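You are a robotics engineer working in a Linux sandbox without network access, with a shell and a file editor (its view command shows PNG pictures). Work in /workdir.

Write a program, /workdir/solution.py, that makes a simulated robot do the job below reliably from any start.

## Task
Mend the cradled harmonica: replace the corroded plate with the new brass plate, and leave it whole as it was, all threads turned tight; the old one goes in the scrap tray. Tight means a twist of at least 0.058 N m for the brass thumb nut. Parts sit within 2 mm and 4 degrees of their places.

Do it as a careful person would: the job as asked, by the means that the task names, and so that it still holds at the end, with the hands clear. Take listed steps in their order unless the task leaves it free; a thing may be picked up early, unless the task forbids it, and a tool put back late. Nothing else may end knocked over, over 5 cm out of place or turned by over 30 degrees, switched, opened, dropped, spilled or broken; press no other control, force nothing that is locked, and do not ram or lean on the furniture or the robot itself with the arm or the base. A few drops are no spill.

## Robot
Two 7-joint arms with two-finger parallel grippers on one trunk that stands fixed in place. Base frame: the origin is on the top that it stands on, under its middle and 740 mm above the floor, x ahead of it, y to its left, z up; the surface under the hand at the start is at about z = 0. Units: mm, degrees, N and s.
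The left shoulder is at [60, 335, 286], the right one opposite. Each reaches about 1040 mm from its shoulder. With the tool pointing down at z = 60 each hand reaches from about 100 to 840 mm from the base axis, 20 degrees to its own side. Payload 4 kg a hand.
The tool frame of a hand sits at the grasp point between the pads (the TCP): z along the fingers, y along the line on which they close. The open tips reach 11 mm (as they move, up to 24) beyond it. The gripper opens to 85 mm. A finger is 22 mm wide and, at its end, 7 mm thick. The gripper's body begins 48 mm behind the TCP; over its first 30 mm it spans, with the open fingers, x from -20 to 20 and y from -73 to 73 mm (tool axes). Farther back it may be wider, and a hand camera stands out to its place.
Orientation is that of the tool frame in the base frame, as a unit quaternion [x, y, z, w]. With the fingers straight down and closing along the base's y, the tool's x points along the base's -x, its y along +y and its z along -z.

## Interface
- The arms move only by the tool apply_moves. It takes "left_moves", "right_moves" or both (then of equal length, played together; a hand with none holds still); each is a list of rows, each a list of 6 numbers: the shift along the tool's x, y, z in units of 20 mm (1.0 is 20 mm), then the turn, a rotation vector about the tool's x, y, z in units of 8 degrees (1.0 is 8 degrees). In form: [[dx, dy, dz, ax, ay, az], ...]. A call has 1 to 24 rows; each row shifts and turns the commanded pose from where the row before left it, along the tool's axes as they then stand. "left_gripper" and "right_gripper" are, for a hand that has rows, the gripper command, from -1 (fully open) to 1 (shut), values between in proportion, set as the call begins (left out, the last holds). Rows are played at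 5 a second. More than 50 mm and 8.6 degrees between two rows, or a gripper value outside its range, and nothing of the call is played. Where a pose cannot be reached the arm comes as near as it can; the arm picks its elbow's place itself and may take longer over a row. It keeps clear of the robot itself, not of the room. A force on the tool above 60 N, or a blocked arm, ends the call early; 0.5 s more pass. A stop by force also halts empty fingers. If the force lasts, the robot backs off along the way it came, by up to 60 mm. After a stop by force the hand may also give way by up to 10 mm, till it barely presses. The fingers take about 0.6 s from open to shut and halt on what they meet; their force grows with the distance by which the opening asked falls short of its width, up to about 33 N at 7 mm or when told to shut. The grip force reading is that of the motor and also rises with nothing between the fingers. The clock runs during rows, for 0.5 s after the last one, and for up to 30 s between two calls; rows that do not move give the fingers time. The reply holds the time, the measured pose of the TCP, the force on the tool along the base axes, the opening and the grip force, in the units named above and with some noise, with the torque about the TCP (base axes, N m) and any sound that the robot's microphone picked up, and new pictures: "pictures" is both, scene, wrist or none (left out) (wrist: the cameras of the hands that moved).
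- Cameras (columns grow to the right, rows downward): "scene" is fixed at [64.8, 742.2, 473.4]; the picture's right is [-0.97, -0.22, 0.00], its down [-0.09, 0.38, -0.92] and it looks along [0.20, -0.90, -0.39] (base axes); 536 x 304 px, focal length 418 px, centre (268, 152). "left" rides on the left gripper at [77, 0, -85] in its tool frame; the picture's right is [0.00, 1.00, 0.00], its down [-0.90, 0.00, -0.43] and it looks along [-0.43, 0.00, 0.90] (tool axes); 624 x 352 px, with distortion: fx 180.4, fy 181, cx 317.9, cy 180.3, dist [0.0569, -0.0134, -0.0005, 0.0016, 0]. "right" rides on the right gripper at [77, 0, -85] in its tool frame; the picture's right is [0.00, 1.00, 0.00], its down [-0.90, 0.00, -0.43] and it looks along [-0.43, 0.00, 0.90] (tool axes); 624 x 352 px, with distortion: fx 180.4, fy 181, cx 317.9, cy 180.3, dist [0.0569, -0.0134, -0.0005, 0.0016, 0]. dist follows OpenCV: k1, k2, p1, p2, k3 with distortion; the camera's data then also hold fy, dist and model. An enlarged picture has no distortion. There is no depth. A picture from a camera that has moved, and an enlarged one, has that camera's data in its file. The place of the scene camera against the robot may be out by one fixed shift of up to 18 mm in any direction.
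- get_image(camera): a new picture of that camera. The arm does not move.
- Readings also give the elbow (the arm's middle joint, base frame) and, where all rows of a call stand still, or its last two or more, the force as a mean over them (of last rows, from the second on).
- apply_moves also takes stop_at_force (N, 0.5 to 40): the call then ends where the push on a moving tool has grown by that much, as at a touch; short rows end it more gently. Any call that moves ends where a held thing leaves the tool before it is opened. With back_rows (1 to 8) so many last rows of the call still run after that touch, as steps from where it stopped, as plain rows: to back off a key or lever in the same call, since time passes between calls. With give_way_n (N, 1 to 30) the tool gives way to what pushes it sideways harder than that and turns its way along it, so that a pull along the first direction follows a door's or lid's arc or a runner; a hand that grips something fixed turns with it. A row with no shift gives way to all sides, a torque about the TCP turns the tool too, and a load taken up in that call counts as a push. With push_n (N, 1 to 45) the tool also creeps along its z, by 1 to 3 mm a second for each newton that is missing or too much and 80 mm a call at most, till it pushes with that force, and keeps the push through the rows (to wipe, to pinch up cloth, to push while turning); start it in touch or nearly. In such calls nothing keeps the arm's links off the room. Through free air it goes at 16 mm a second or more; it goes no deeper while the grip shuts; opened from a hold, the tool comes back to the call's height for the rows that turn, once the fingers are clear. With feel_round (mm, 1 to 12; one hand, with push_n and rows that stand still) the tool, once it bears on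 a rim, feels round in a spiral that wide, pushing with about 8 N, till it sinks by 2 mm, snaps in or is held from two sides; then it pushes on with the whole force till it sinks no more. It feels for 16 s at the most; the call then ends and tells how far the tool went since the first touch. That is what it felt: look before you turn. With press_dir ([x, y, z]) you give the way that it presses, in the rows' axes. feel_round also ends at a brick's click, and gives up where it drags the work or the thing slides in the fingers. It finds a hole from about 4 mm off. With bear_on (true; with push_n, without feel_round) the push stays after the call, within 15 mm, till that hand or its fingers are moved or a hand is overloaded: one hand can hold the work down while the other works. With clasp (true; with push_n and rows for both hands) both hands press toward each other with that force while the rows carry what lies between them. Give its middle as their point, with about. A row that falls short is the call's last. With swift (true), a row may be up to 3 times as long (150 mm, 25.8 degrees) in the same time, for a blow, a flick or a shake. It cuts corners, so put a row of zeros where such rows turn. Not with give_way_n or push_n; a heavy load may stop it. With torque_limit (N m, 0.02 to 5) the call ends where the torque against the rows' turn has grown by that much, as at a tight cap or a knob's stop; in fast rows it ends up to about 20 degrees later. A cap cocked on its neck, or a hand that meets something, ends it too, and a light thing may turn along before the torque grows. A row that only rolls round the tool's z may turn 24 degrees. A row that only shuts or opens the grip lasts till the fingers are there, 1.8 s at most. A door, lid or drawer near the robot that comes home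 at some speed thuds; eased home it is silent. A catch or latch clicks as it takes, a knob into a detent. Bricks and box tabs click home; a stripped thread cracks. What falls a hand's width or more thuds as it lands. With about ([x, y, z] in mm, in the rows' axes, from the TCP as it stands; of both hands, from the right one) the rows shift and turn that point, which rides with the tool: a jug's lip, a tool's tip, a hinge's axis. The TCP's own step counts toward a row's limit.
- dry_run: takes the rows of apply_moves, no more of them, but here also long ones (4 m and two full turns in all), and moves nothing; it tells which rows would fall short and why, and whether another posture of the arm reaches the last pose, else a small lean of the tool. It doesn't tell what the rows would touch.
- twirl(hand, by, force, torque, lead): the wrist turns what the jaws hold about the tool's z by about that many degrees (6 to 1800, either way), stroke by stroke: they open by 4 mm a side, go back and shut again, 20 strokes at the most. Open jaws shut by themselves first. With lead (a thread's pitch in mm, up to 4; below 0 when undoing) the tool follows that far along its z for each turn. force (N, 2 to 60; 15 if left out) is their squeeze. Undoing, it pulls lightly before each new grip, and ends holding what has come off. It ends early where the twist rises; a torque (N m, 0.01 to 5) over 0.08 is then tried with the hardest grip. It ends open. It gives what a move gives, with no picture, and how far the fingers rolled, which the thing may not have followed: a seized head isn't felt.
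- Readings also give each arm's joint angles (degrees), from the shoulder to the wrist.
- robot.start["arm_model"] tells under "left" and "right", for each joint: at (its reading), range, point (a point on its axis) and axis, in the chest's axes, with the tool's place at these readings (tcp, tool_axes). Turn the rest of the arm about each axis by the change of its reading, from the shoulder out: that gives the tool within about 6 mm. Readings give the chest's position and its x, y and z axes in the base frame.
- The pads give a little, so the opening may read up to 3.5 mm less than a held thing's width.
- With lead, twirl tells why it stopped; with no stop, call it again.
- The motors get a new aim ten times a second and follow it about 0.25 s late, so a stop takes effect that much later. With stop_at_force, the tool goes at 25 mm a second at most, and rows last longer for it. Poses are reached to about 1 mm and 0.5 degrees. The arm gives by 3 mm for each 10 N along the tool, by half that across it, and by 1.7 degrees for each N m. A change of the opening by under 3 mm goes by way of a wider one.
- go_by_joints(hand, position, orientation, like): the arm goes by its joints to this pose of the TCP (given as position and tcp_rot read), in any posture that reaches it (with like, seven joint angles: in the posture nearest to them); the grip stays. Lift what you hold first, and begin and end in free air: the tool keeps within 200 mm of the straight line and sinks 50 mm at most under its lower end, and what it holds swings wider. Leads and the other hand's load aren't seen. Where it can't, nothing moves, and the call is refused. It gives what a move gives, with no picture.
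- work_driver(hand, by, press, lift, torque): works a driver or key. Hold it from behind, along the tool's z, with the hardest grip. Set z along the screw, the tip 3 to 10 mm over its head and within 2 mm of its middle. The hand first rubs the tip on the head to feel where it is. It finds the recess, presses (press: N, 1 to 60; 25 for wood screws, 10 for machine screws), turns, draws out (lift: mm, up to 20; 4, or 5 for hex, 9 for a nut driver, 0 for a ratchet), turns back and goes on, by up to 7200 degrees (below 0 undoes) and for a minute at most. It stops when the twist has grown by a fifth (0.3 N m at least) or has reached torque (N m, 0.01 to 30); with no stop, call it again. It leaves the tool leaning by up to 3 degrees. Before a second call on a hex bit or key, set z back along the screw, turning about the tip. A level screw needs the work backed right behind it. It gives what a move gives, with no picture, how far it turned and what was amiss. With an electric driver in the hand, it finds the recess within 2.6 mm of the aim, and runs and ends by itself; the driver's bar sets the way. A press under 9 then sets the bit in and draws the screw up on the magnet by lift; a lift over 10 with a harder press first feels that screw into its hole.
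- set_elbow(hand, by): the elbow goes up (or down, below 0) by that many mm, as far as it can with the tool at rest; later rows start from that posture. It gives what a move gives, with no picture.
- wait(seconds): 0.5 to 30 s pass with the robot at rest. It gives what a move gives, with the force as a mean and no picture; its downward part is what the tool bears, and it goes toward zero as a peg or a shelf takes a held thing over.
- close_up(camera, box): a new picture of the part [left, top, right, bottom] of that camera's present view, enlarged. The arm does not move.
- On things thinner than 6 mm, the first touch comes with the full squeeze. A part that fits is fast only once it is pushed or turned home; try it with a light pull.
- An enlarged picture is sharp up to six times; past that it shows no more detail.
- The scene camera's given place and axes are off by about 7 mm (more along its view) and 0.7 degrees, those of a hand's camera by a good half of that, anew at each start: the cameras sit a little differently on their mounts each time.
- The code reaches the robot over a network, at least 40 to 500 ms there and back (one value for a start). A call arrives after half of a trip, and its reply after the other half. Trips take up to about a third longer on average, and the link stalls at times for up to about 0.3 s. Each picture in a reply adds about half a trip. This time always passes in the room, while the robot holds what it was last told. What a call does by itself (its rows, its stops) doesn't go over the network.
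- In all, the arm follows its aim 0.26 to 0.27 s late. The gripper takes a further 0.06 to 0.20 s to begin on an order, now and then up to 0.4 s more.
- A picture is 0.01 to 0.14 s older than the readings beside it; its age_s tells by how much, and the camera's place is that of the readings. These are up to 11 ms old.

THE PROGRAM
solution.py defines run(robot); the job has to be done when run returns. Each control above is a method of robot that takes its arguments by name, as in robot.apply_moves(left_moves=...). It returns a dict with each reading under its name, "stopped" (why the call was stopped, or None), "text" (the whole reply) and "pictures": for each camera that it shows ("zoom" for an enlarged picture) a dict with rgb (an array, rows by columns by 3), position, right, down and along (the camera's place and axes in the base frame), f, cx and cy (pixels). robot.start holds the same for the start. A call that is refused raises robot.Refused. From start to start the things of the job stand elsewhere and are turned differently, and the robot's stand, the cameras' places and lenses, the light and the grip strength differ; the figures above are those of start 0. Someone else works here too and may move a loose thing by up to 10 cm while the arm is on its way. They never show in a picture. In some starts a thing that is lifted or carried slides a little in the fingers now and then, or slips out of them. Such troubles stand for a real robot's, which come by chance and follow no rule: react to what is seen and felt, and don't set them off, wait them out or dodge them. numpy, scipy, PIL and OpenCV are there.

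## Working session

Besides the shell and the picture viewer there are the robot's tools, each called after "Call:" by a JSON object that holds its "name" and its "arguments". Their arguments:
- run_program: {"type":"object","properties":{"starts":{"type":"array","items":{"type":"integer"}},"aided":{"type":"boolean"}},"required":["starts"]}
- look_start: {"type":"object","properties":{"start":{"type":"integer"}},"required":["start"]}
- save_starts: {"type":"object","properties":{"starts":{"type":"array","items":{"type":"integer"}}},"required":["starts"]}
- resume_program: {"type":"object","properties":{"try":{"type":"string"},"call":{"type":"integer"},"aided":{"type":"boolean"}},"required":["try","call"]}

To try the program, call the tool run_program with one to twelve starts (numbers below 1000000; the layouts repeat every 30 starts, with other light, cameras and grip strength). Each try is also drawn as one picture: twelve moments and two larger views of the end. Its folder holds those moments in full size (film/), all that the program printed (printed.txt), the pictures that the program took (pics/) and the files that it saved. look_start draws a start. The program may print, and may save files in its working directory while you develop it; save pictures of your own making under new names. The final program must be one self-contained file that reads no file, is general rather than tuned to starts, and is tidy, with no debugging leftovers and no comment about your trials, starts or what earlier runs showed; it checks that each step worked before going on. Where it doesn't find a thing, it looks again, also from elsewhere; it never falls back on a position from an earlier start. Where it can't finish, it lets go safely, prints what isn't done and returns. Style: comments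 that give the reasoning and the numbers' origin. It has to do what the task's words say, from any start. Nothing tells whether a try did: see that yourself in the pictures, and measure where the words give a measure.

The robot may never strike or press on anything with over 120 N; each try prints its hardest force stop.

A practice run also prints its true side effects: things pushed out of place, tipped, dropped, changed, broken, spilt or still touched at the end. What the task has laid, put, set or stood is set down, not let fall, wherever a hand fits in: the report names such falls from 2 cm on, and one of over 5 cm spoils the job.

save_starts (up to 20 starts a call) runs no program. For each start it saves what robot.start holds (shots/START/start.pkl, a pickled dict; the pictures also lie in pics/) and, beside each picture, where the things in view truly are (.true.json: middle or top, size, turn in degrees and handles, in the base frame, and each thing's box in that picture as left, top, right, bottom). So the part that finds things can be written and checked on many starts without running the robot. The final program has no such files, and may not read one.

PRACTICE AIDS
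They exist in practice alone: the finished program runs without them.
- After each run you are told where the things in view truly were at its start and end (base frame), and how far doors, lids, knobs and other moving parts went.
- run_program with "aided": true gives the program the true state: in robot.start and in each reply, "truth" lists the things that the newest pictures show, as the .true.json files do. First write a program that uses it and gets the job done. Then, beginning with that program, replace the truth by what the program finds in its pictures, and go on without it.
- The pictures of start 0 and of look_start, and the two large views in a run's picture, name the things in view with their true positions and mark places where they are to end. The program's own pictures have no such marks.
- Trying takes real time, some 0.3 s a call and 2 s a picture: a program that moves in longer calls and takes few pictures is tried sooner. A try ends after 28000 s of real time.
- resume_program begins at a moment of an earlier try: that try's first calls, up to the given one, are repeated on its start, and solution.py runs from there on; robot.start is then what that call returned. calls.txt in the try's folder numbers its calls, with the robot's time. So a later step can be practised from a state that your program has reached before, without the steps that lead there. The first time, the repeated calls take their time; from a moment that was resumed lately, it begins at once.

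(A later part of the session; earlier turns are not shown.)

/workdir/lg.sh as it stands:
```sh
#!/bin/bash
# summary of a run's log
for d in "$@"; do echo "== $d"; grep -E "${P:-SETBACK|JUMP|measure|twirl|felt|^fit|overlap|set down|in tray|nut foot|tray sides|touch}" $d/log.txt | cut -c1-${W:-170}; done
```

Call:
{"name": "run_program", "arguments": {"starts": [15,19,20,21,22,23], "aided": true}}

```text
start 15: the program ran to its end; ended at 1249 s after 636 calls; force stops 0; side effects: none; picture: runs/035_start15/film.png
truly, at the start (base frame, mm): brass plate middle [212.0, -120.0, 18.0], turned -90.0 degrees; wooden comb middle [217.0, 95.0, 33.0], turned -90.0 degrees; silver plate middle [217.0, 95.0, 39.0], turned -90.0 degrees; top cover middle [217.0, 95.0, 43.0], turned -90.0 degrees; brass thumb nut middle [217.0, 168.0, 47.0], turned -90.0 degrees; brass thumb nut middle [217.0, 22.0, 47.0], turned -90.0 degrees; corroded plate middle [217.0, 95.0, 28.0], turned -90.0 degrees; harp scrap top [317.0, -115.0, 13.0], turned -90.0 degrees; harmonica leaflet middle [513.0, 157.0, 133.0], turned -81.0 degrees; scrap tray middle [317.0, -115.0, 19.0], turned -90.0 degrees; repair board middle [262.0, 95.0, 13.0], turned -90.0 degrees; red plug middle [459.0, 469.0, 6.0], turned -90.0 degrees; blue plug middle [459.0, -278.0, 6.0], turned -90.0 degrees; red patch lead middle [362.0, 492.0, 3.0]; blue patch lead middle [362.0, -301.0, 3.0]; trackball ball middle [239.0, -301.0, 31.0], turned 84.0 degrees
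truly, at the end (base frame, mm): brass plate middle [217.0, 94.0, 28.0], turned -90.0 degrees; wooden comb middle [217.0, 94.0, 33.0], turned -90.0 degrees; silver plate middle [217.0, 94.0, 39.0], turned -90.0 degrees; top cover middle [217.0, 94.0, 43.0], turned -90.0 degrees; brass thumb nut middle [217.0, 167.0, 47.0], turned -90.0 degrees; brass thumb nut middle [217.0, 21.0, 47.0], turned -91.0 degrees; corroded plate middle [316.0, -119.0, 14.0], turned -89.0 degrees; harp scrap top [317.0, -115.0, 13.0], turned -90.0 degrees; scrap tray middle [317.0, -115.0, 19.0], turned -90.0 degrees; trackball ball middle [239.0, -301.0, 31.0], turned 84.0 degrees; blue patch lead middle [362.0, -301.0, 3.0]; blue plug middle [459.0, -278.0, 6.0], turned -90.0 degrees; small white dish middle [239.0, -301.0, 10.0], turned -96.0 degrees; red t-shirt middle [347.0, 683.0, 48.0]; blue plug middle [459.0, -323.0, 6.0], turned -90.0 degrees; repair board middle [262.0, 95.0, 13.0], turned -90.0 degrees
comb: the comb has slid in the fingers
top cover: it slipped out of the fingers
The harmonica is mended and the corroded plate is in the tray.

start 19: the program ran to its end; ended at 1267 s after 576 calls; force stops 0; side effects: none; picture: runs/035_start19/film.png
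truly, at the start (base frame, mm): brass plate middle [212.0, -120.0, 18.0], turned -90.0 degrees; wooden comb middle [217.0, 95.0, 33.0], turned -90.0 degrees; silver plate middle [217.0, 95.0, 39.0], turned -90.0 degrees; top cover middle [217.0, 95.0, 43.0], turned -90.0 degrees; brass thumb nut middle [217.0, 168.0, 47.0], turned -90.0 degrees; brass thumb nut middle [217.0, 22.0, 47.0], turned -90.0 degrees; corroded plate middle [217.0, 95.0, 28.0], turned -90.0 degrees; harp scrap top [317.0, -115.0, 13.0], turned -90.0 degrees; scrap tray middle [317.0, -115.0, 19.0], turned -90.0 degrees; harmonica leaflet middle [488.0, 171.0, 133.0], turned -91.0 degrees; blue plug middle [459.0, -278.0, 6.0], turned -90.0 degrees; blue patch lead middle [362.0, -301.0, 3.0]; blue plug middle [459.0, -324.0, 6.0], turned -90.0 degrees; red plug middle [459.0, 468.0, 6.0], turned -90.0 degrees; trackball ball middle [231.0, -315.0, 31.0], turned 93.0 degrees; red plug middle [459.0, 514.0, 6.0], turned -90.0 degrees
truly, at the end (base frame, mm): brass plate middle [218.0, 96.0, 28.0], turned -90.0 degrees; wooden comb middle [219.0, 95.0, 33.0], turned -90.0 degrees; silver plate middle [218.0, 96.0, 39.0], turned -90.0 degrees; top cover middle [218.0, 95.0, 43.0], turned -90.0 degrees; brass thumb nut middle [218.0, 169.0, 47.0], turned -93.0 degrees; brass thumb nut middle [218.0, 23.0, 47.0], turned -84.0 degrees; corroded plate middle [315.0, -117.0, 14.0], turned -90.0 degrees; harp scrap top [317.0, -114.0, 13.0], turned -90.0 degrees; scrap tray middle [317.0, -114.0, 19.0], turned -90.0 degrees; blue patch lead middle [362.0, -301.0, 3.0]; blue plug middle [459.0, -278.0, 6.0], turned -90.0 degrees; trackball ball middle [231.0, -315.0, 31.0], turned 93.0 degrees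; red t-shirt middle [347.0, 683.0, 48.0]; blue plug middle [459.0, -324.0, 6.0], turned -90.0 degrees; small white dish middle [231.0, -315.0, 10.0], turned -87.0 degrees; repair board middle [263.0, 96.0, 13.0], turned -90.0 degrees
The harmonica is mended and the corroded plate is in the tray.

start 20: the program ran to its end; ended at 6375 s after 3486 calls; force stops 0; side effects: none; picture: runs/035_start20/film.png
truly, at the start (base frame, mm): brass plate middle [212.0, -120.0, 18.0], turned -90.0 degrees; wooden comb middle [217.0, 95.0, 33.0], turned -90.0 degrees; silver plate middle [217.0, 95.0, 39.0], turned -90.0 degrees; top cover middle [217.0, 95.0, 43.0], turned -90.0 degrees; brass thumb nut middle [217.0, 168.0, 47.0], turned -90.0 degrees; brass thumb nut middle [217.0, 22.0, 47.0], turned -90.0 degrees; corroded plate middle [217.0, 95.0, 28.0], turned -90.0 degrees; harp scrap top [317.0, -115.0, 13.0], turned -90.0 degrees; harmonica leaflet middle [508.0, 132.0, 133.0], turned -96.0 degrees; red plug middle [459.0, 469.0, 6.0], turned -90.0 degrees; scrap tray middle [317.0, -115.0, 19.0], turned -90.0 degrees; red plug middle [459.0, 514.0, 6.0], turned -90.0 degrees; red patch lead middle [362.0, 492.0, 3.0]; repair board middle [262.0, 95.0, 13.0], turned -90.0 degrees; lower cover middle [217.0, 95.0, 34.0], turned -90.0 degrees; blue plug middle [459.0, -278.0, 6.0], turned -90.0 degrees
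truly, at the end (base frame, mm): brass plate middle [215.0, -119.0, 18.0], turned -90.0 degrees; wooden comb middle [220.0, 97.0, 34.0], turned -90.0 degrees; silver plate middle [219.0, 97.0, 39.0], turned -90.0 degrees; top cover middle [257.0, 112.0, 12.0], turned -93.0 degrees; brass thumb nut middle [219.0, 216.0, 15.0], turned 157.0 degrees; brass thumb nut middle [219.0, -17.0, 15.0], turned 157.0 degrees; corroded plate middle [220.0, 97.0, 28.0], turned -90.0 degrees; harp scrap top [320.0, -114.0, 13.0], turned -90.0 degrees; lower cover middle [220.0, 97.0, 34.0], turned -90.0 degrees; repair board middle [265.0, 96.0, 13.0], turned -90.0 degrees; harmonica leaflet middle [508.0, 132.0, 133.0], turned -96.0 degrees; scrap tray middle [320.0, -114.0, 19.0], turned -90.0 degrees; red t-shirt middle [347.0, 683.0, 48.0]; white tub middle [325.0, 675.0, 43.0], turned -90.0 degrees; red patch lead middle [362.0, 492.0, 3.0]; red plug middle [459.0, 514.0, 6.0], turned -90.0 degrees
top cover: it slipped out of the fingers
top cover: the fingers don't get down beside the top cover
top cover: the fingers don't get down beside the top cover
top cover: the fingers don't get down beside the top cover
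top cover: the fingers don't get down beside the top cover
top cover: the fingers don't get down beside the top cover
Stopped: six tries with the top cover failed. Not done: take off the top cover, take off the silver plate, take off the comb, scrap the corroded plate, put on the brass plate, put on the comb, put on the silver plate, put on the top cover, tighten the right nut, tighten the left nut, check on the corroded plate

start 21: the program ran to its end; ended at 1240 s after 603 calls; force stops 0; side effects: harp base was pushed out of place; picture: runs/035_start21/film.png
truly, at the start (base frame, mm): brass plate middle [212.0, -120.0, 18.0], turned -90.0 degrees; wooden comb middle [217.0, 95.0, 33.0], turned -90.0 degrees; silver plate middle [217.0, 95.0, 39.0], turned -90.0 degrees; top cover middle [217.0, 95.0, 43.0], turned -90.0 degrees; brass thumb nut middle [217.0, 168.0, 47.0], turned -90.0 degrees; brass thumb nut middle [217.0, 22.0, 47.0], turned -90.0 degrees; corroded plate middle [217.0, 95.0, 28.0], turned -90.0 degrees; harp scrap top [317.0, -115.0, 13.0], turned -90.0 degrees; harmonica leaflet middle [513.0, 177.0, 133.0], turned -84.0 degrees; scrap tray middle [317.0, -115.0, 19.0], turned -90.0 degrees; blue plug middle [459.0, -278.0, 6.0], turned -90.0 degrees; blue patch lead middle [362.0, -301.0, 3.0]; blue plug middle [459.0, -324.0, 6.0], turned -90.0 degrees; repair board middle [262.0, 95.0, 13.0], turned -90.0 degrees; lower cover middle [217.0, 95.0, 34.0], turned -90.0 degrees; trackball ball middle [191.0, -298.0, 31.0], turned 82.0 degrees
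truly, at the end (base frame, mm): brass plate middle [325.0, 137.0, 17.0], turned -90.0 degrees; wooden comb middle [271.0, 96.0, 14.0], turned -90.0 degrees; silver plate middle [325.0, 142.0, 16.0], turned -90.0 degrees; top cover middle [325.0, 143.0, 12.0], turned -90.0 degrees; brass thumb nut middle [218.0, 213.0, 15.0], turned 158.0 degrees; brass thumb nut middle [218.0, -17.0, 15.0], turned 157.0 degrees; corroded plate middle [314.0, -117.0, 20.0], turned -89.0 degrees; harp scrap top [315.0, -115.0, 13.0], turned -90.0 degrees; lower cover middle [314.0, -117.0, 26.0], turned -89.0 degrees; scrap tray middle [315.0, -115.0, 19.0], turned -90.0 degrees; repair board middle [262.0, 95.0, 13.0], turned -90.0 degrees; harmonica leaflet middle [513.0, 177.0, 133.0], turned -84.0 degrees; red t-shirt middle [347.0, 683.0, 48.0]; white tub middle [325.0, 675.0, 43.0], turned -90.0 degrees; blue patch lead middle [362.0, -301.0, 3.0]; blue plug middle [459.0, -278.0, 6.0], turned -90.0 degrees
top cover: it slipped out of the fingers
brass plate: the harmonica isn't where it was
comb: the harmonica isn't where it was
Stopped: the harmonica isn't to be seen. Not done: put on the comb, put on the silver plate, put on the top cover, tighten the right nut, tighten the left nut, check on the corroded plate

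start 22: the program ran to its end; ended at 1088 s after 546 calls; force stops 0; side effects: none; picture: runs/035_start22/film.png
truly, at the start (base frame, mm): brass plate middle [212.0, -120.0, 18.0], turned -90.0 degrees; wooden comb middle [217.0, 95.0, 33.0], turned -90.0 degrees; top cover middle [217.0, 95.0, 43.0], turned -90.0 degrees; harp scrap top [317.0, -115.0, 13.0], turned -90.0 degrees; harmonica leaflet middle [480.0, 86.0, 133.0], turned -89.0 degrees; scrap tray middle [317.0, -115.0, 19.0], turned -90.0 degrees; red plug middle [459.0, 469.0, 6.0], turned -90.0 degrees; blue plug middle [459.0, -278.0, 6.0], turned -90.0 degrees; red plug middle [459.0, 514.0, 6.0], turned -90.0 degrees; blue patch lead middle [362.0, -301.0, 3.0]; blue plug middle [459.0, -323.0, 6.0], turned -90.0 degrees; red patch lead middle [362.0, 492.0, 3.0]; repair board middle [262.0, 95.0, 13.0], turned -90.0 degrees; trackball ball middle [232.0, -299.0, 31.0], turned 97.0 degrees; small white dish middle [232.0, -299.0, 10.0], turned -83.0 degrees
truly, at the end (base frame, mm): brass plate middle [217.0, 94.0, 28.0], turned -90.0 degrees; wooden comb middle [217.0, 93.0, 33.0], turned -90.0 degrees; silver plate middle [217.0, 94.0, 39.0], turned -90.0 degrees; top cover middle [217.0, 94.0, 43.0], turned -90.0 degrees; brass thumb nut middle [217.0, 167.0, 47.0], turned -92.0 degrees; brass thumb nut middle [217.0, 21.0, 47.0], turned -90.0 degrees; corroded plate middle [315.0, -119.0, 14.0], turned -89.0 degrees; harp scrap top [315.0, -116.0, 13.0], turned -90.0 degrees; scrap tray middle [315.0, -116.0, 19.0], turned -90.0 degrees; harmonica leaflet middle [480.0, 86.0, 133.0], turned -89.0 degrees; blue patch lead middle [362.0, -301.0, 3.0];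 trackball ball middle [232.0, -299.0, 31.0], turned 97.0 degrees; blue plug middle [459.0, -278.0, 6.0], turned -90.0 degrees; small white dish middle [232.0, -299.0, 10.0], turned -83.0 degrees; red t-shirt middle [347.0, 683.0, 48.0]; blue plug middle [459.0, -323.0, 6.0], turned -90.0 degrees
left nut: the fingers missed the left nut
The harmonica is mended and the corroded plate is in the tray.

start 23: the program ran to its end; ended at 1151 s after 645 calls; force stops 0; side effects: none; picture: runs/035_start23/film.png
truly, at the start (base frame, mm): brass plate middle [212.0, -120.0, 18.0], turned -90.0 degrees; wooden comb middle [217.0, 95.0, 33.0], turned -90.0 degrees; silver plate middle [217.0, 95.0, 39.0], turned -90.0 degrees; top cover middle [217.0, 95.0, 43.0], turned -90.0 degrees; brass thumb nut middle [217.0, 168.0, 47.0], turned -90.0 degrees; brass thumb nut middle [217.0, 22.0, 47.0], turned -90.0 degrees; corroded plate middle [217.0, 95.0, 28.0], turned -90.0 degrees; harp scrap top [317.0, -115.0, 13.0], turned -90.0 degrees; harmonica leaflet middle [502.0, 18.0, 133.0], turned -88.0 degrees; red plug middle [459.0, 468.0, 6.0], turned -90.0 degrees; scrap tray middle [317.0, -115.0, 19.0], turned -90.0 degrees; red plug middle [459.0, 514.0, 6.0], turned -90.0 degrees; red patch lead middle [362.0, 492.0, 3.0]; repair board middle [262.0, 95.0, 13.0], turned -90.0 degrees; blue plug middle [459.0, -278.0, 6.0], turned -90.0 degrees; blue patch lead middle [362.0, -301.0, 3.0]
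truly, at the end (base frame, mm): brass plate middle [217.0, 96.0, 28.0], turned -90.0 degrees; wooden comb middle [217.0, 96.0, 33.0], turned -90.0 degrees; silver plate middle [218.0, 96.0, 39.0], turned -90.0 degrees; top cover middle [217.0, 96.0, 43.0], turned -90.0 degrees; brass thumb nut middle [217.0, 169.0, 47.0], turned -88.0 degrees; brass thumb nut middle [217.0, 23.0, 47.0], turned -92.0 degrees; corroded plate middle [316.0, -117.0, 14.0], turned -89.0 degrees; harp scrap top [316.0, -114.0, 13.0], turned -90.0 degrees; scrap tray middle [316.0, -114.0, 19.0], turned -90.0 degrees; harmonica leaflet middle [502.0, 18.0, 133.0], turned -88.0 degrees; blue patch lead middle [362.0, -301.0, 3.0]; blue plug middle [459.0, -278.0, 6.0], turned -90.0 degrees; trackball ball middle [236.0, -323.0, 31.0], turned 92.0 degrees; red t-shirt middle [347.0, 683.0, 48.0]; small white dish middle [236.0, -323.0, 10.0], turned -88.0 degrees; blue plug middle [459.0, -324.0, 6.0], turned -90.0 degrees
The harmonica is mended and the corroded plate is in the tray.
```

```bash
cd /workdir && P="SETBACK|JUMP|measure|felt|^fit|overlap|set down|in tray|TRUE|grasp|pull|claim" W=200 ./lg.sh runs/035_start20 | head -90
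```

```text
== runs/035_start20
claim Place(centre=array([276.18,  94.9 ,   9.  ]), heading=np.float64(89.93237588780164), pitch=0.0, tipped=0) 0.0
claim Place(centre=array([258.18, 216.4 ,   9.  ]), heading=np.float64(179.93237588780164), pitch=0.0, tipped=0) 0.0
claim Place(centre=array([181.68, 165.4 ,   9.  ]), heading=np.float64(179.93237588780164), pitch=0.0, tipped=0) 0.0
claim Place(centre=array([216.18, -17.6 ,   9.  ]), heading=np.float64(89.93237588780164), pitch=0.0, tipped=0) 0.0
felt True 8.8
claim Place(centre=array([274.68,  94.9 ,   9.  ]), heading=np.float64(89.93237588780164), pitch=0.0, tipped=0) 0.0
claim Place(centre=array([325.68, 142.9 ,   9.  ]), heading=np.float64(89.93237588780164), pitch=0.0, tipped=0) 0.0
claim Place(centre=array([216.18, 213.4 ,   9.  ]), heading=np.float64(89.93237588780164), pitch=0.0, tipped=0) 0.0
claim Place(centre=array([216.18, -17.6 ,   9.  ]), heading=np.float64(89.93237588780164), pitch=0.0, tipped=0) 0.0
pull right nut True -0.05
set down right nut -0.5
claim Place(centre=array([274.8,  95. ,   9. ]), heading=np.float64(90.029561645753), pitch=0.0, tipped=0) 0.0
claim Place(centre=array([324.3, 143. ,   9. ]), heading=np.float64(90.029561645753), pitch=0.0, tipped=0) 0.0
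claim Place(centre=array([216.3, 215. ,   9. ]), heading=np.float64(90.029561645753), pitch=0.0, tipped=0) 0.0
pull left nut True -0.11
set down left nut 0.1
claim Place(centre=array([274.67,  95.33,   9.  ]), heading=np.float64(90.13191304920747), pitch=0.0, tipped=0) 0.0
claim Place(centre=array([324.17, 143.33,   9.  ]), heading=np.float64(90.13191304920747), pitch=0.0, tipped=0) 0.0
grasp top cover 28.1 shift [ 0.71  0.41 23.6 ] lean 0.0
pull top cover True -0.04
TRUE brasn [216, -18, 15] y157 t0 z[9, 20] | brasn [216, 215, 15] y157 t0 z[9, 20] | brasp [212, -120, 18] y-90 t0 z[17, 19] | corrp [217, 96, 28] y-90 t0 z[27, 29] | lowec [217, 96, 34] y-90 t0 z[21,
JUMP top cover [216.0, 96.0, 55.0] -> topc [253, 111, 12] y-93 t0 z[9, 15] call 153 hand [262.8 116.7  74.4]
  #153 t340 n6 {'stop_a': 4} p [262.8 116.7  74.6] h90.3 F [0.1 0.2 0.3] T [0.01, 0.0, 0.0] w 21.2 g 0.0 J [63, 40, -3, 95, 3, 45, 22] ['stopped in row 3 (right hand): the held thing left the tool; th
SETBACK park top cover it slipped out of the fingers
TRUE topc [253, 111, 12] y-93 t0 z[9, 15]
measure top cover [252.8  111.13   9.18] 86.551 0.149 span 146.068 dots [0.99 0.33]
overlap 0.0 0 -24.375
felt False 27.4
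felt True 14.9
TRUE 
measure top cover [252.99 111.32   8.96] 86.523 -0.121 span 145.956 dots [0.97 0.1 ]
overlap 0.0 0 -24.675
felt False 27.3
felt True 14.8
TRUE 
measure top cover [252.75 111.33   9.26] 86.625 -0.204 span 145.52 dots [0.96 0.2 ]
overlap 0.0 0 -24.775
felt False 27.4
felt True 14.7
TRUE 
measure top cover [252.77 110.96   8.32] 86.731 0.463 span 146.347 dots [1.   0.16]
overlap 0.0 0 -24.775
felt False 26.4
felt True 14.9
TRUE 
measure top cover [252.81 111.32   9.13] 86.58 -0.646 span 145.948 dots [0.98 0.18]
overlap 0.0 0 -24.675
felt False 27.0
felt True 14.9
TRUE 
measure top cover [252.78 111.32   8.97] 86.644 0.17 span 146.06 dots [0.97 0.2 ]
overlap 0.0 0 -24.875
felt False 27.3
felt True 14.8
TRUE 
measure top cover [253.07 111.32   8.37] 86.472 0.064 span 145.974 dots [1.   0.19]
overlap 0.0 0 -24.875
felt False 28.1
felt True 14.9
TRUE 
measure top cover [253.07 111.08   8.12] 86.596 0.463 span 146.2 dots [0.98 0.15]
overlap 0.0 0 -24.575
felt False 27.9
felt True 14.9
TRUE topc [254, 111, 12] y-93 t0 z[9, 15]
measure top cover [253.08 111.19   8.5 ] 86.507 -0.123 span 145.836 dots [0.99 0.16]
overlap 0.0 0 -24.775
felt False 27.4
felt True 14.9
TRUE 
measure top cover [252.96 111.24   9.74] 86.548 0.22 span 145.697 dots [0.99 0.2 ]
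overlap 0.0 0 -24.775
felt False 27.8
felt True 14.9
TRUE 
measure top cover [253.19 111.36   9.25] 86.405 0.1 span 145.937 dots [0.98 0.22]
overlap 0.0 0 -24.675
felt False 27.2
felt True 14.9
TRUE 
measure top cover [253.15 111.5    8.91] 86.492 -0.142 span 145.618 dots [0.99 0.14]
overlap 0.0 0 -24.575
felt False 28.3
felt True 14.9
TRUE 
measure top cover [253.33 111.56   8.62] 86.428 -0.177 span 145.815 dots [0.99 0.2 ]
overlap 0.0 0 -24.775
felt False 27.4
felt True 14.8
```

```bash
cd /workdir && P="SETBACK|JUMP|measure|felt|^fit|overlap|set down|in tray|TRUE|grasp|pull|claim|studs" W=220 ./lg.sh runs/035_start21 | head -120
```

```text
== runs/035_start21
studs [217.57 167.89  47.5  217.39  22.19  47.5 ] 145.702
claim Place(centre=array([275.98,  95.04,   9.  ]), heading=np.float64(89.92882170950907), pitch=0.0, tipped=0) 0.0
claim Place(centre=array([326.98, 143.04,   9.  ]), heading=np.float64(89.92882170950907), pitch=0.0, tipped=0) 0.0
claim Place(centre=array([217.48, 213.54,   9.  ]), heading=np.float64(89.92882170950907), pitch=0.0, tipped=0) 0.0
claim Place(centre=array([217.48, -15.96,   9.  ]), heading=np.float64(89.92882170950907), pitch=0.0, tipped=0) 0.0
felt True 8.7
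claim Place(centre=array([275.98,  95.04,   9.  ]), heading=np.float64(89.92882170950907), pitch=0.0, tipped=0) 0.0
claim Place(centre=array([326.98, 143.04,   9.  ]), heading=np.float64(89.92882170950907), pitch=0.0, tipped=0) 0.0
claim Place(centre=array([217.48, 213.54,   9.  ]), heading=np.float64(89.92882170950907), pitch=0.0, tipped=0) 0.0
claim Place(centre=array([217.48, -15.96,   9.  ]), heading=np.float64(89.92882170950907), pitch=0.0, tipped=0) 0.0
pull right nut True 0.14
set down right nut 0.1
claim Place(centre=array([276.09,  94.93,   9.  ]), heading=np.float64(90.01790676985968), pitch=0.0, tipped=0) 0.0
claim Place(centre=array([325.59, 142.93,   9.  ]), heading=np.float64(90.01790676985968), pitch=0.0, tipped=0) 0.0
claim Place(centre=array([217.59, 213.43,   9.  ]), heading=np.float64(90.01790676985968), pitch=0.0, tipped=0) 0.0
pull left nut True -0.16
set down left nut 0.4
claim Place(centre=array([275.89,  95.4 ,   9.  ]), heading=np.float64(90.17409950150679), pitch=0.0, tipped=0) 0.0
claim Place(centre=array([325.39, 141.9 ,   9.  ]), heading=np.float64(90.17409950150679), pitch=0.0, tipped=0) 0.0
studs [217.53 168.1   47.5  217.88  22.32  47.5 ] 145.777
grasp top cover 28.1 shift [-0.11  0.2  23.8 ] lean 0.0
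pull top cover True -0.41
TRUE brasn [217, -17, 15] y157 t0 z[9, 20] | brasn [217, 213, 15] y158 t0 z[9, 20] | brasp [212, -120, 18] y-90 t0 z[17, 19] | corrp [217, 95, 28] y-90 t0 z[27, 29] | lowec [217, 95, 34] y-90 t0 z[21, 48] | repab [262, 9
  #167 t384 n6 {'stop_a': 4} p [255.8 111.   76.3] h90.1 F [ 0.6 -0.9  0.7] T [-0.06, -0.02, -0.01] w 21.3 g 0.0 J [66, 39, 0, 97, 0, 43, 24] ['stopped in row 3 (right hand): the held thing left the tool; the commanded p
SETBACK park top cover it slipped out of the fingers
TRUE topc [257, 104, 12] y-90 t180 z[9, 15]
measure top cover [257.07 104.18   8.12] 89.708 -0.016 span 145.967 dots [0.02 0.02]
overlap 0.0 0 -19.375
felt False 27.8
felt True 15.0
  #210 t461 n24 {'push_n': 4} p [260.  106.   39.5] h180.3 F [-0.3  0.   0. ] T [-0.01, -0.01, -0.01] w 3.8 g 0.1 J [32, 59, -58, 98, 58, 58, 67] ['stopped in row 13 (right hand): the held thing left the tool; the comman
TRUE brasn [218, -17, 15] y157 t0 z[9, 20]
measure top cover [257.57 104.38   8.48] 89.687 0.247 span 145.888 dots [0.05 0.04]
overlap 0.0 0 -19.075
felt False 27.4
felt True 15.2
TRUE brasn [218, 213, 15] y158 t0 z[9, 20] | topc [259, 104, 12] y-90 t174 z[8, 17]
  #251 t539 n4  p [274.8 104.7  50.4] h180.1 F [-0.5 -0.2 -0.6] T [-0.03, -0.02, 0.02] w 3.7 g 0.0 J [26, 69, -76, 96, 70, 74, 62] ['stopped in row 3 (right hand): the held thing left the tool; the commanded pose is now 
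measure top cover [259.3  104.32   8.2 ] 89.703 -0.087 span 146.103 dots [0.06 0.04]
overlap 0.0 0 -19.175
felt False 27.8
felt True 14.4
TRUE topc [260, 104, 12] y-90 t174 z[8, 17]
  #286 t612 n4  p [276.5 105.1  50.7] h180.0 F [-0.5 -0.4  0.9] T [-0.03, -0.01, 0.02] w 4.1 g 0.1 J [26, 70, -76, 95, 71, 75, 62] ['stopped in row 3 (right hand): the held thing left the tool; the commanded pose is now 
measure top cover [260.63 104.57   8.57] 89.623 -0.203 span 146.102 dots [0.03 0.04]
overlap 0.0 0 -18.275
felt False 27.5
felt True 15.2
TRUE topc [261, 104, 12] y-90 t179 z[9, 15]
  #319 t681 n4  p [274.6 105.3  47.8] h180.1 F [ 0.2 -0.1  1.1] T [-0.06, -0.02, -0.01] w 4.2 g 0.1 J [32, 56, -55, 96, 55, 57, 72] ['stopped in row 3 (right hand): the held thing left the tool; the commanded pose is now
measure top cover [261.96 104.72   8.64] 89.61 0.028 span 146.114 dots [0.04 0.04]
overlap 0.0 0 -0.175
felt False 27.0
felt True 14.7
TRUE corrp [216, 95, 28] y-90 t0 z[27, 29] | silvp [216, 95, 39] y-90 t0 z[39, 40] | topc [263, 105, 12] y-90 t179 z[9, 15] | woodc [216, 95, 34] y-90 t0 z[29, 39]
  #355 t757 n4  p [275.4 105.1  50.5] h180.2 F [ 0.4 -0.5 -0.3] T [0.01, -0.01, 0.02] w 4.3 g 0.2 J [32, 56, -54, 95, 53, 57, 74] ['stopped in row 3 (right hand): the held thing left the tool; the commanded pose is now t
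measure top cover [263.6  104.97   8.71] 89.628 -0.036 span 145.746 dots [0.04 0.04]
overlap 0.0 0 2.625
felt False 27.4
felt True 14.6
TRUE topc [264, 105, 12] y-90 t180 z[9, 15]
  #393 t835 n4  p [275.3 105.2  47.1] h179.9 F [ 0.5  0.  -0.2] T [0.0, 0.02, -0.02] w 3.9 g 0.0 J [33, 56, -53, 96, 53, 57, 73] ['stopped in row 3 (right hand): the held thing left the tool; the commanded pose is now th
measure top cover [265.03 105.17   7.89] 89.646 -0.327 span 146.207 dots [0.04 0.05]
overlap 35.0 0 4.925
grasp top cover 27.9 shift [35.53  0.15 24.4 ] lean 0
pull top cover True -0.47
TRUE topc [264, 105, 57] y-91 t180 z[53, 60]
set down top cover -0.1
studs [217.5  168.35  47.5  217.49  22.6   47.5 ] 145.752
grasp silver plate 30.2 shift [ 0.52 -0.   20.  ] lean 0.0
pull silver plate True -0.55
TRUE corrp [217, 95, 28] y-90 t0 z[27, 29] | silvp [217, 95, 53] y-90 t0 z[52, 54] | topc [326, 143, 12] y-90 t180 z[9, 15] | woodc [217, 95, 34] y-90 t0 z[29, 39]
set down silver plate 0.0
claim Place(centre=array([271.5 ,  95.48,   9.  ]), heading=np.float64(89.99506943519452), pitch=0.0, tipped=0) 0.0
studs [218.12 168.37  47.5  218.22  22.33  47.5 ] 146.038
grasp comb 27.9 shift [ 0.05  0.47 25.7 ] lean 0.0
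pull comb True -0.37
TRUE corrp [218, 95, 28] y-90 t0 z[27, 29] | lowec [218, 95, 34] y-90 t0 z[21, 48] | silvp [325, 142, 16] y-90 t0 z[15, 17] | topc [325, 143, 12] y-90 t180 z[9, 15] | woodc [218, 95, 57] y-90 t0 z[52, 62]
set down comb 0.3
studs [218.17 168.16  47.5  218.36  22.47  47.5 ] 145.689
grasp corroded plate 29.8 shift [ 0.09  0.47 20.3 ] lean 0.0
pull corroded plate True -0.77
TRUE corrp [218, 95, 53] y-90 t0 z[52, 54] | lowec [219, 95, 56] y-90 t11 z[40, 72] | woodc [271, 96, 14] y-90 t0 z[9, 19]
set down corroded plate 14.4
in tray 0.635 [81.85 16.41]
SETBACK install brass plate the harmonica isn't where it was
TRUE corrp [314, -117, 20] y-89 t0 z[19, 21] | lowec [314, -117, 26] y-89 t0 z[13, 40] | scrat [315, -115, 19] y-90 t0 z[9, 29]
studs [324.89 210.06  47.5  324.92  63.69  47.5 ] 146.368
studs [325.93 209.88  47.5  325.97  63.53  47.5 ] 146.353
measure brass plate [ 212.92 -119.54   17.34] 90.087 -0.486 span 145.585 dots [0.72 0.03]
overlap 0.0 0 5.2
grasp brass plate 30.0 shift [ 0.44 -0.28 20.2 ] lean 0
pull brass plate True -0.7
TRUE brasp [212, -121, 54] y-90 t0 z[53, 55]
fit brass plate -4.0 [-0.2  -0.31]
TRUE brasp [325, 137, 17] y-90 t0 z[16, 18]
SETBACK install comb the harmonica isn't where it was
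TRUE 
```

View /workdir/runs/035_start20/film.png

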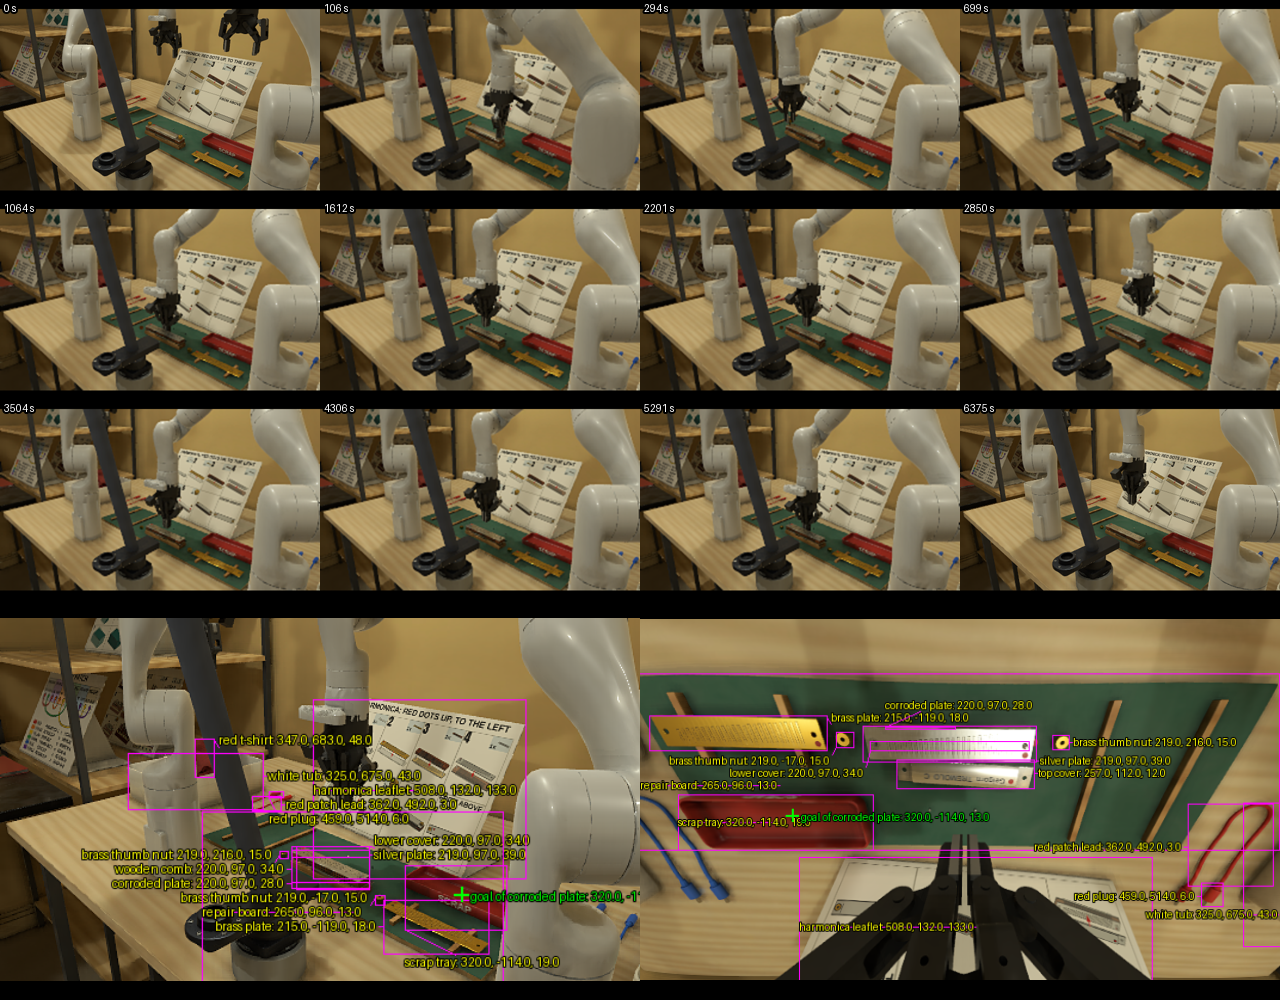

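```bash
cd /workdir && grep -n "grasp corroded" runs/035_start21/log.txt; awk '/grasp corroded/{f=NR} {a[NR]=$0} END{for(i=f-14;i<f+22;i++) print substr(a[i],1,200)}' runs/035_start21/log.txt; ls runs/035_start21 runs/035_start21/film; ls runs/035_start21/pics | wc -l
```

```text
607:grasp corroded plate 29.8 shift [ 0.09  0.47 20.3 ] lean 0.0
boxes red [('0.95', array([ 315.95, -116.02,   20.  ]), 90.0)]
  #469 t985 n4  p [ 348.5 -112.8  235.1] h89.7 F [-0.2  0.9 -0.4] T [-0.02, -0.04, 0.01] w 32.7 g 0.0 J [17, 13, -23, 107, 5, 60, 46] 
  #470 t988 n9  p [218.2 -70.8  89.6] h90.0 F [ 0.  -0.4 -0.3] T [0.01, -0.04, 0.0] w 32.7 g 0.0 J [41, 23, -21, 129, 17, 29, 13] 
  #471 close_up [263, 0, 367, 99]
ring (1.0, 2.0) score 0.87 at [218.37  22.33  47.5 ] from [218.22  22.33  47.5 ]
  #472 t990 n7  p [218.5  74.9  89. ] h89.8 F [0.3 0.5 0.1] T [0.02, 0.0, 0.01] w 32.7 g 0.0 J [54, 35, -19, 105, 17, 41, 5] 
  #473 close_up [261, 0, 366, 98]
ring (1.0, 2.0) score 0.83 at [218.12 168.07  47.5 ] from [218.12 168.37  47.5 ]
studs [218.17 168.16  47.5  218.36  22.47  47.5 ] 145.689
  #474 t992 n2 {'right_': 0.15} p [218.6  95.8  88.2] h89.8 F [ 0.3  0.  -0.9] T [-0.01, 0.01, -0.01] w 35.6 g 0.1 J [56, 37, -19, 102, 17, 43, 5] 
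  #475 t995 n4 {'stop_a': 4} p [218.6  95.2  56.5] h89.8 F [-0.3 -0.3  0.5] T [0.02, -0.04, -0.03] w 35.6 g 0.0 J [57, 40, -18, 103, 18, 39, 3] 
  #476 t996 n3 {'stop_a': 4} p [218.1  95.3  46.9] h89.8 F [-0.6  0.1 -0.8] T [-0.02, -0.06, -0.02] w 35.6 g 0.0 J [57, 41, -17, 103, 19, 37, 3] 
  #477 t998 n2 {'right_': 0.46} p [217.8  95.4  46.9] h89.8 F [ 0.2 -0.2  0. ] T [0.03, -0.01, -0.02] w 29.8 g 39.8 J [57, 41, -17, 103, 19, 37, 3] 
  #478 t999 n2  p [217.8  95.4  46.9] h89.8 F [-0.3  0.   0.3] T [0.0, 0.01, 0.0] w 29.8 g 39.6 J [57, 41, -17, 103, 19, 37, 3] 
grasp corroded plate 29.8 shift [ 0.09  0.47 20.3 ] lean 0.0
  #479 t1003 n12 {'push_n': 3} p [218.3  95.7  56.8] h89.8 F [-0.7 -0.  -0.6] T [0.01, -0.02, 0.03] w 29.8 g 39.7 J [57, 40, -18, 103, 18, 39, 3] 
  #480 t1005 n9 {'push_n': 3} p [218.3  95.4  60.9] h89.8 F [ 0.1 -0.2 -0.8] T [0.06, -0.01, 0.01] w 29.8 g 40.2 J [57, 39, -18, 103, 18, 39, 3] 
  #481 t1007 n6 {'push_n': 3} p [218.5  95.4  68.7] h89.8 F [-0.1  0.  -0.9] T [0.02, 0.01, -0.05] w 29.8 g 40.1 J [56, 39, -18, 103, 18, 40, 4] 
  #482 t1009 n3 {'push_n': 3} p [218.1  95.5  72.2] h89.8 F [-0.   0.  -0.9] T [0.02, 0.0, 0.02] w 29.8 g 40.1 J [56, 38, -19, 103, 18, 41, 4] 
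  #483 t1010 n4  p [218.1  95.3  72. ] h89.8 F [ 0.  -0.  -0.8] T [0.03, -0.02, -0.02] w 29.8 g 40.1 J [56, 38, -19, 103, 18, 41, 4] 
pull corroded plate True -0.77
TRUE corrp [218, 95, 53] y-90 t0 z[52, 54] | lowec [219, 95, 56] y-90 t11 z[40, 72] | woodc [271, 96, 14] y-90 t0 z[9, 19]
  #484 t1021 n11 {'stop_a': 4} p [ 318.4 -115.3   75.8] h90.4 F [-0.1  0.3 -1.1] T [-0.01, 0.0, -0.02] w 29.8 g 39.9 J [23, 28, -21, 124, 20, 30, 30] 
  #485 get_image 
tray sides -12 [0 3 4 0] [17  6 30  0]
tray sides 12 [0 0 0 0] [17 17 30  0]
  #486 t1022 n2 {'stop_a': 4} p [ 317.7 -116.1   76.1] h90.4 F [ 0.5  0.5 -1.2] T [0.0, 0.01, 0.0] w 29.8 g 40.0 J [23, 28, -21, 124, 20, 30, 30] 
  #487 t1024 n3 {'stop_a': 4} p [ 315.2 -116.6   45.4] h90.4 F [ 0.4  0.2 -0.9] T [0.0, -0.02, -0.03] w 29.8 g 40.1 J [26, 32, -17, 126, 23, 24, 26] 
  #488 t1028 n12 {'push_n': 2.5} p [ 315.5 -116.2   38.7] h90.4 F [0.2 0.1 0.3] T [0.18, -0.03, -0.07] w 29.8 g 40.2 J [27, 33, -16, 127, 24, 22, 26] 
  #489 t1031 n12 {'push_n': 2.5} p [ 315.2 -116.2   38.7] h90.4 F [ 0.1 -0.2  1.5] T [0.12, 0.0, 0.0] w 29.8 g 39.8 J [27, 33, -16, 126, 24, 22, 26] 
set down corroded plate 14.4
  #490 t1032 n2 {'right_': 0.19} p [ 315.2 -116.3   37.8] h90.4 F [0.1 0.  0.1] T [0.01, -0.01, -0.02] w 33.8 g 0.0 J [28, 33, -16, 127, 24, 22, 25] 
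  #491 t1034 n2  p [ 315.1 -115.8   47. ] h90.4 F [ 0.  -0.1 -0.1] T [-0.02, 0.0, 0.0] w 34.7 g 0.0 J [27, 32, -17, 126, 24, 24, 26] 
  #492 t1035 n2 {'right_': 0.53} p [ 315.1 -115.9   46.9] h90.4 F [-0.2 -0.   0.1] T [0.02, -0.02, 0.02] w 19.7 g 0.1 J [27, 32, -17, 126, 24, 24, 26] 
  #493 t1036 n3  p [ 316.2 -115.5   88.3] h90.4 F [ 0.7 -0.5  0.7] T [0.01, -0.02, 0.0] w 19.7 g 0.1 J [22, 26, -22, 124, 19, 32, 30] 
  #494 t1038 n4  p [ 316.4 -115.9   88.8] h180.0 F [0.3 0.4 0.4] T [-0.04, 0.02, -0.01] w 19.7 g 0.0 J [-8, 57, -82, 123, 65, 67, 72] 
runs/035_start21:
calls.txt
film
film.png
log.txt
pics
printed.txt
solution.py

runs/035_start21/film:
00_0s.png
01_42s.png
02_80s.png
03_137s.png
04_208s.png
05_294s.png
06_414s.png
07_574s.png
08_748s.png
09_928s.png
10_1088s.png
11_1240s.png
196
```

```bash
cd /workdir && grep "^overlap" runs/035_start20/log.txt | head -30; awk '/^overlap/{n++} n==1{print substr($0,1,230)}' runs/035_start20/log.txt | head -40
```

```text
overlap 0.0 0 -24.375
overlap 0.0 0 -24.675
overlap 0.0 0 -24.775
overlap 0.0 0 -24.775
overlap 0.0 0 -24.675
overlap 0.0 0 -24.875
overlap 0.0 0 -24.875
overlap 0.0 0 -24.575
overlap 0.0 0 -24.775
overlap 0.0 0 -24.775
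overlap 0.0 0 -24.675
overlap 0.0 0 -24.575
overlap 0.0 0 -24.775
overlap 0.0 0 -24.475
overlap 0.0 0 -24.675
overlap 0.0 0 -24.975
overlap 0.0 0 -24.875
overlap 0.0 0 -24.875
overlap 0.0 0 -24.475
overlap 0.0 0 -24.775
overlap 0.0 0 -24.675
overlap 0.0 0 -24.775
overlap 0.0 0 -24.775
overlap 0.0 0 -24.575
overlap 0.0 0 -24.975
overlap 0.0 0 -24.775
overlap 0.0 0 -24.575
overlap 0.0 0 -24.475
overlap 0.0 0 -24.975
overlap 0.0 0 -24.875
overlap 0.0 0 -24.375
  #168 t364 n2  p [252.8 113.4  90.6] h86.5 F [-0.6 -0.8 -0.3] T [-0.02, -0.04, -0.02] w 34.4 g 0.1 J [67, 37, 2, 96, -1, 45, 21] 
  #169 t366 n4  p [253.8 111.8  90.6] h180.5 F [-0.2 -1.   0.3] T [0.01, -0.02, 0.0] w 34.4 g 0.1 J [32, 55, -62, 95, 54, 64, 70] 
  #170 t367 n2 {'right_': 0.91} p [243.3 110.1  91.8] h180.5 F [ 0.6 -0.2 -0.3] T [-0.01, -0.03, -0.04] w 4.8 g 0.1 J [32, 54, -62, 96, 53, 63, 68] 
  #171 t369 n5 {'stop_a': 4} p [243.6 110.3  72. ] h180.5 F [ 0.8  0.5 -0.3] T [-0.05, 0.01, -0.01] w 4.8 g 0.0 J [33, 56, -60, 97, 55, 61, 67] 
  #172 t369 n1 {'stop_a': 4} p [243.6 110.4  72.1] h180.5 F [ 0.7  0.8 -0.1] T [-0.02, 0.0, 0.01] w 4.8 g 0.0 J [33, 56, -60, 97, 55, 61, 67] 
  #173 t370 n1 {'stop_a': 4} p [243.7 110.4  72.2] h180.5 F [-0.6 -0.6  0.7] T [0.02, 0.0, -0.02] w 4.8 g 0.0 J [33, 56, -60, 97, 55, 61, 67] 
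  #174 t371 n1 {'stop_a': 4} p [243.8 110.6  71.8] h180.3 F [-0.1  0.6 -0.3] T [-0.08, 0.02, 0.0] w 4.8 g 0.1 J [33, 56, -60, 96, 55, 62, 68] 
  #175 t372 n1 {'stop_a': 4} p [242.1 110.5  71.3] h180.3 F [-0.5  1.   0.1] T [-0.01, -0.01, 0.02] w 4.8 g 0.1 J [33, 56, -60, 96, 55, 62, 68] 
  #176 t373 n1 {'stop_a': 4} p [242.9 111.1  71.3] h180.3 F [-0.3 -0.3  0.5] T [-0.02, -0.01, -0.02] w 4.8 g 0.0 J [33, 56, -60, 97, 55, 61, 67] 
  #177 t374 n1 {'stop_a': 4} p [243.7 110.3  71.3] h180.3 F [ 0.5 -0.3 -0.1] T [-0.01, 0.03, 0.0] w 4.8 g 0.1 J [33, 56, -60, 97, 55, 61, 67] 
  #178 t374 n1 {'stop_a': 4} p [243.2 111.1  72.5] h180.3 F [ 0.2  0.3 -0.9] T [-0.01, 0.03, 0.02] w 4.8 g 0.1 J [33, 56, -60, 96, 54, 62, 68] 
  #179 t378 n12 {'push_n': 1.5} p [243.4 111.2  65.2] h180.3 F [ 0.1  0.1 -0. ] T [-0.05, 0.03, -0.02] w 4.8 g 0.2 J [33, 56, -60, 96, 55, 61, 67] 
  #180 t380 n12 {'push_n': 1.5} p [243.1 111.2  56.7] h180.3 F [-0.1  0.1  0.1] T [0.01, -0.01, -0.01] w 4.8 g 0.1 J [34, 57, -59, 97, 56, 60, 67] 
  #181 t382 n5 {'push_n': 1.5} p [243.3 111.2  53.7] h180.3 F [-0.1 -0.1 -0. ] T [-0.03, -0.02, 0.01] w 4.8 g 0.1 J [34, 57, -59, 97, 56, 60, 67] 
  #182 t383 n3 {'push_n': 1.5} p [243.4 111.2  51.8] h180.3 F [-0.  -0.1  0.1] T [0.02, 0.05, 0.01] w 4.8 g 0.0 J [34, 57, -59, 97, 56, 60, 67] 
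felt False 27.4
  #183 t385 n3  p [242.8 109.8  90.6] h180.3 F [-0.9  0.1  0.2] T [0.04, -0.02, -0.02] w 4.8 g 0.0 J [33, 54, -61, 96, 52, 63, 69] 
  #184 t386 n2 {'right_': 0.91} p [247.  110.9  91.2] h180.3 F [0.3 0.  0.1] T [0.01, -0.02, 0.03] w 4.8 g 0.1 J [32, 54, -61, 96, 53, 63, 69] 
  #185 t387 n5 {'stop_a': 4} p [247.8 110.9  72.4] h180.5 F [-0.7  0.1  0.2] T [-0.01, -0.02, -0.01] w 4.8 g 0.1 J [33, 55, -60, 96, 54, 61, 68] 
  #186 t388 n1 {'stop_a': 4} p [247.2 111.4  72.4] h180.3 F [0.  0.1 0.5] T [0.0, 0.0, -0.03] w 4.8 g 0.1 J [33, 55, -60, 96, 54, 61, 68] 
  #187 t391 n12 {'push_n': 1.5} p [246.6 110.7  64.4] h180.3 F [-0.   0.1  0. ] T [-0.03, -0.01, -0.01] w 4.8 g 0.1 J [33, 56, -59, 97, 55, 60, 68] 
  #188 t394 n12 {'push_n': 1.5} p [246.6 110.6  56.8] h180.3 F [-0.   0.  -0.1] T [-0.01, 0.0, -0.02] w 4.8 g 0.0 J [34, 56, -58, 97, 56, 59, 67] 
  #189 t397 n12 {'push_n': 1.5} p [247.1 110.7  50. ] h180.3 F [-0.   0.1  0.1] T [-0.06, -0.01, 0.02] w 4.8 g 0.2 J [34, 57, -58, 97, 56, 58, 67] 
  #190 t400 n12 {'push_n': 1.5} p [246.8 110.6  41.4] h180.3 F [ 0.   0.1 -0. ] T [-0.03, 0.02, -0.01] w 4.8 g 0.0 J [34, 58, -57, 98, 57, 58, 66] 
  #191 t402 n8 {'push_n': 1.5} p [246.6 110.8  39.3] h180.3 F [ 0.  -0.3  1.1] T [-0.04, 0.01, -0.01] w 4.8 g 0.3 J [34, 58, -57, 98, 57, 57, 66] 
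  #192 t404 n5 {'push_n': 1.5} p [246.5 110.8  39.3] h180.3 F [ 0.1 -0.6  2. ] T [-0.03, 0.02, 0.0] w 4.8 g 0.5 J [34, 58, -57, 98, 57, 57, 66] 
felt True 14.9
  #193 t410 n24 {'push_n': 4} p [273.2 111.3  39.2] h180.3 F [-2.8  0.   4.6] T [-0.06, 0.13, 0.0] w 4.8 g 0.0 J [32, 59, -57, 95, 57, 59, 70] 
TRUE 
  #194 t411 n4  p [273.9 109.1  89.1] h180.2 F [-0.5 -0.1 -0.8] T [0.0, 0.04, 0.0] w 3.9 g 0.1 J [30, 54, -60, 94, 52, 63, 73] 
  #195 t413 n5  p [337.3  37.5  88.8] h180.2 F [ 0.3 -0.3  0.4] T [0.0, 0.0, 0.0] w 3.9 g 0.1 J [17, 53, -62, 99, 53, 61, 81] 
  #196 close_up [266, 59, 370, 138]
hole score 0.98 at [248.47  38.51  10.  ] from [262.72  38.36  10.  ]
  #197 t416 n4  p [324.7 109.5  87.4] h179.7 F [-0.6 -0.3  0. ] T [-0.01, 0.01, 0.02] w 3.9 g 0.0 J [28, 56, -59, 88, 52, 66, 80] 
  #198 close_up [174, 53, 278, 135]
hole score 0.98 at [248.41  38.33  10.  ] from [247.88  38.6   -6.  ]
  #199 t418 n5  p [348.5 182.2  88.9] h179.8 F [-0.3  1.   0.1] T [0.0, 0.03, 0.01] w 3.9 g 0.1 J [35, 63, -58, 70, 52, 74, 86] 
  #200 close_up [267, 55, 371, 135]
hole score 0.99 at [257.36 184.11  10.  ] from [271.46 183.36  10.  ]
```

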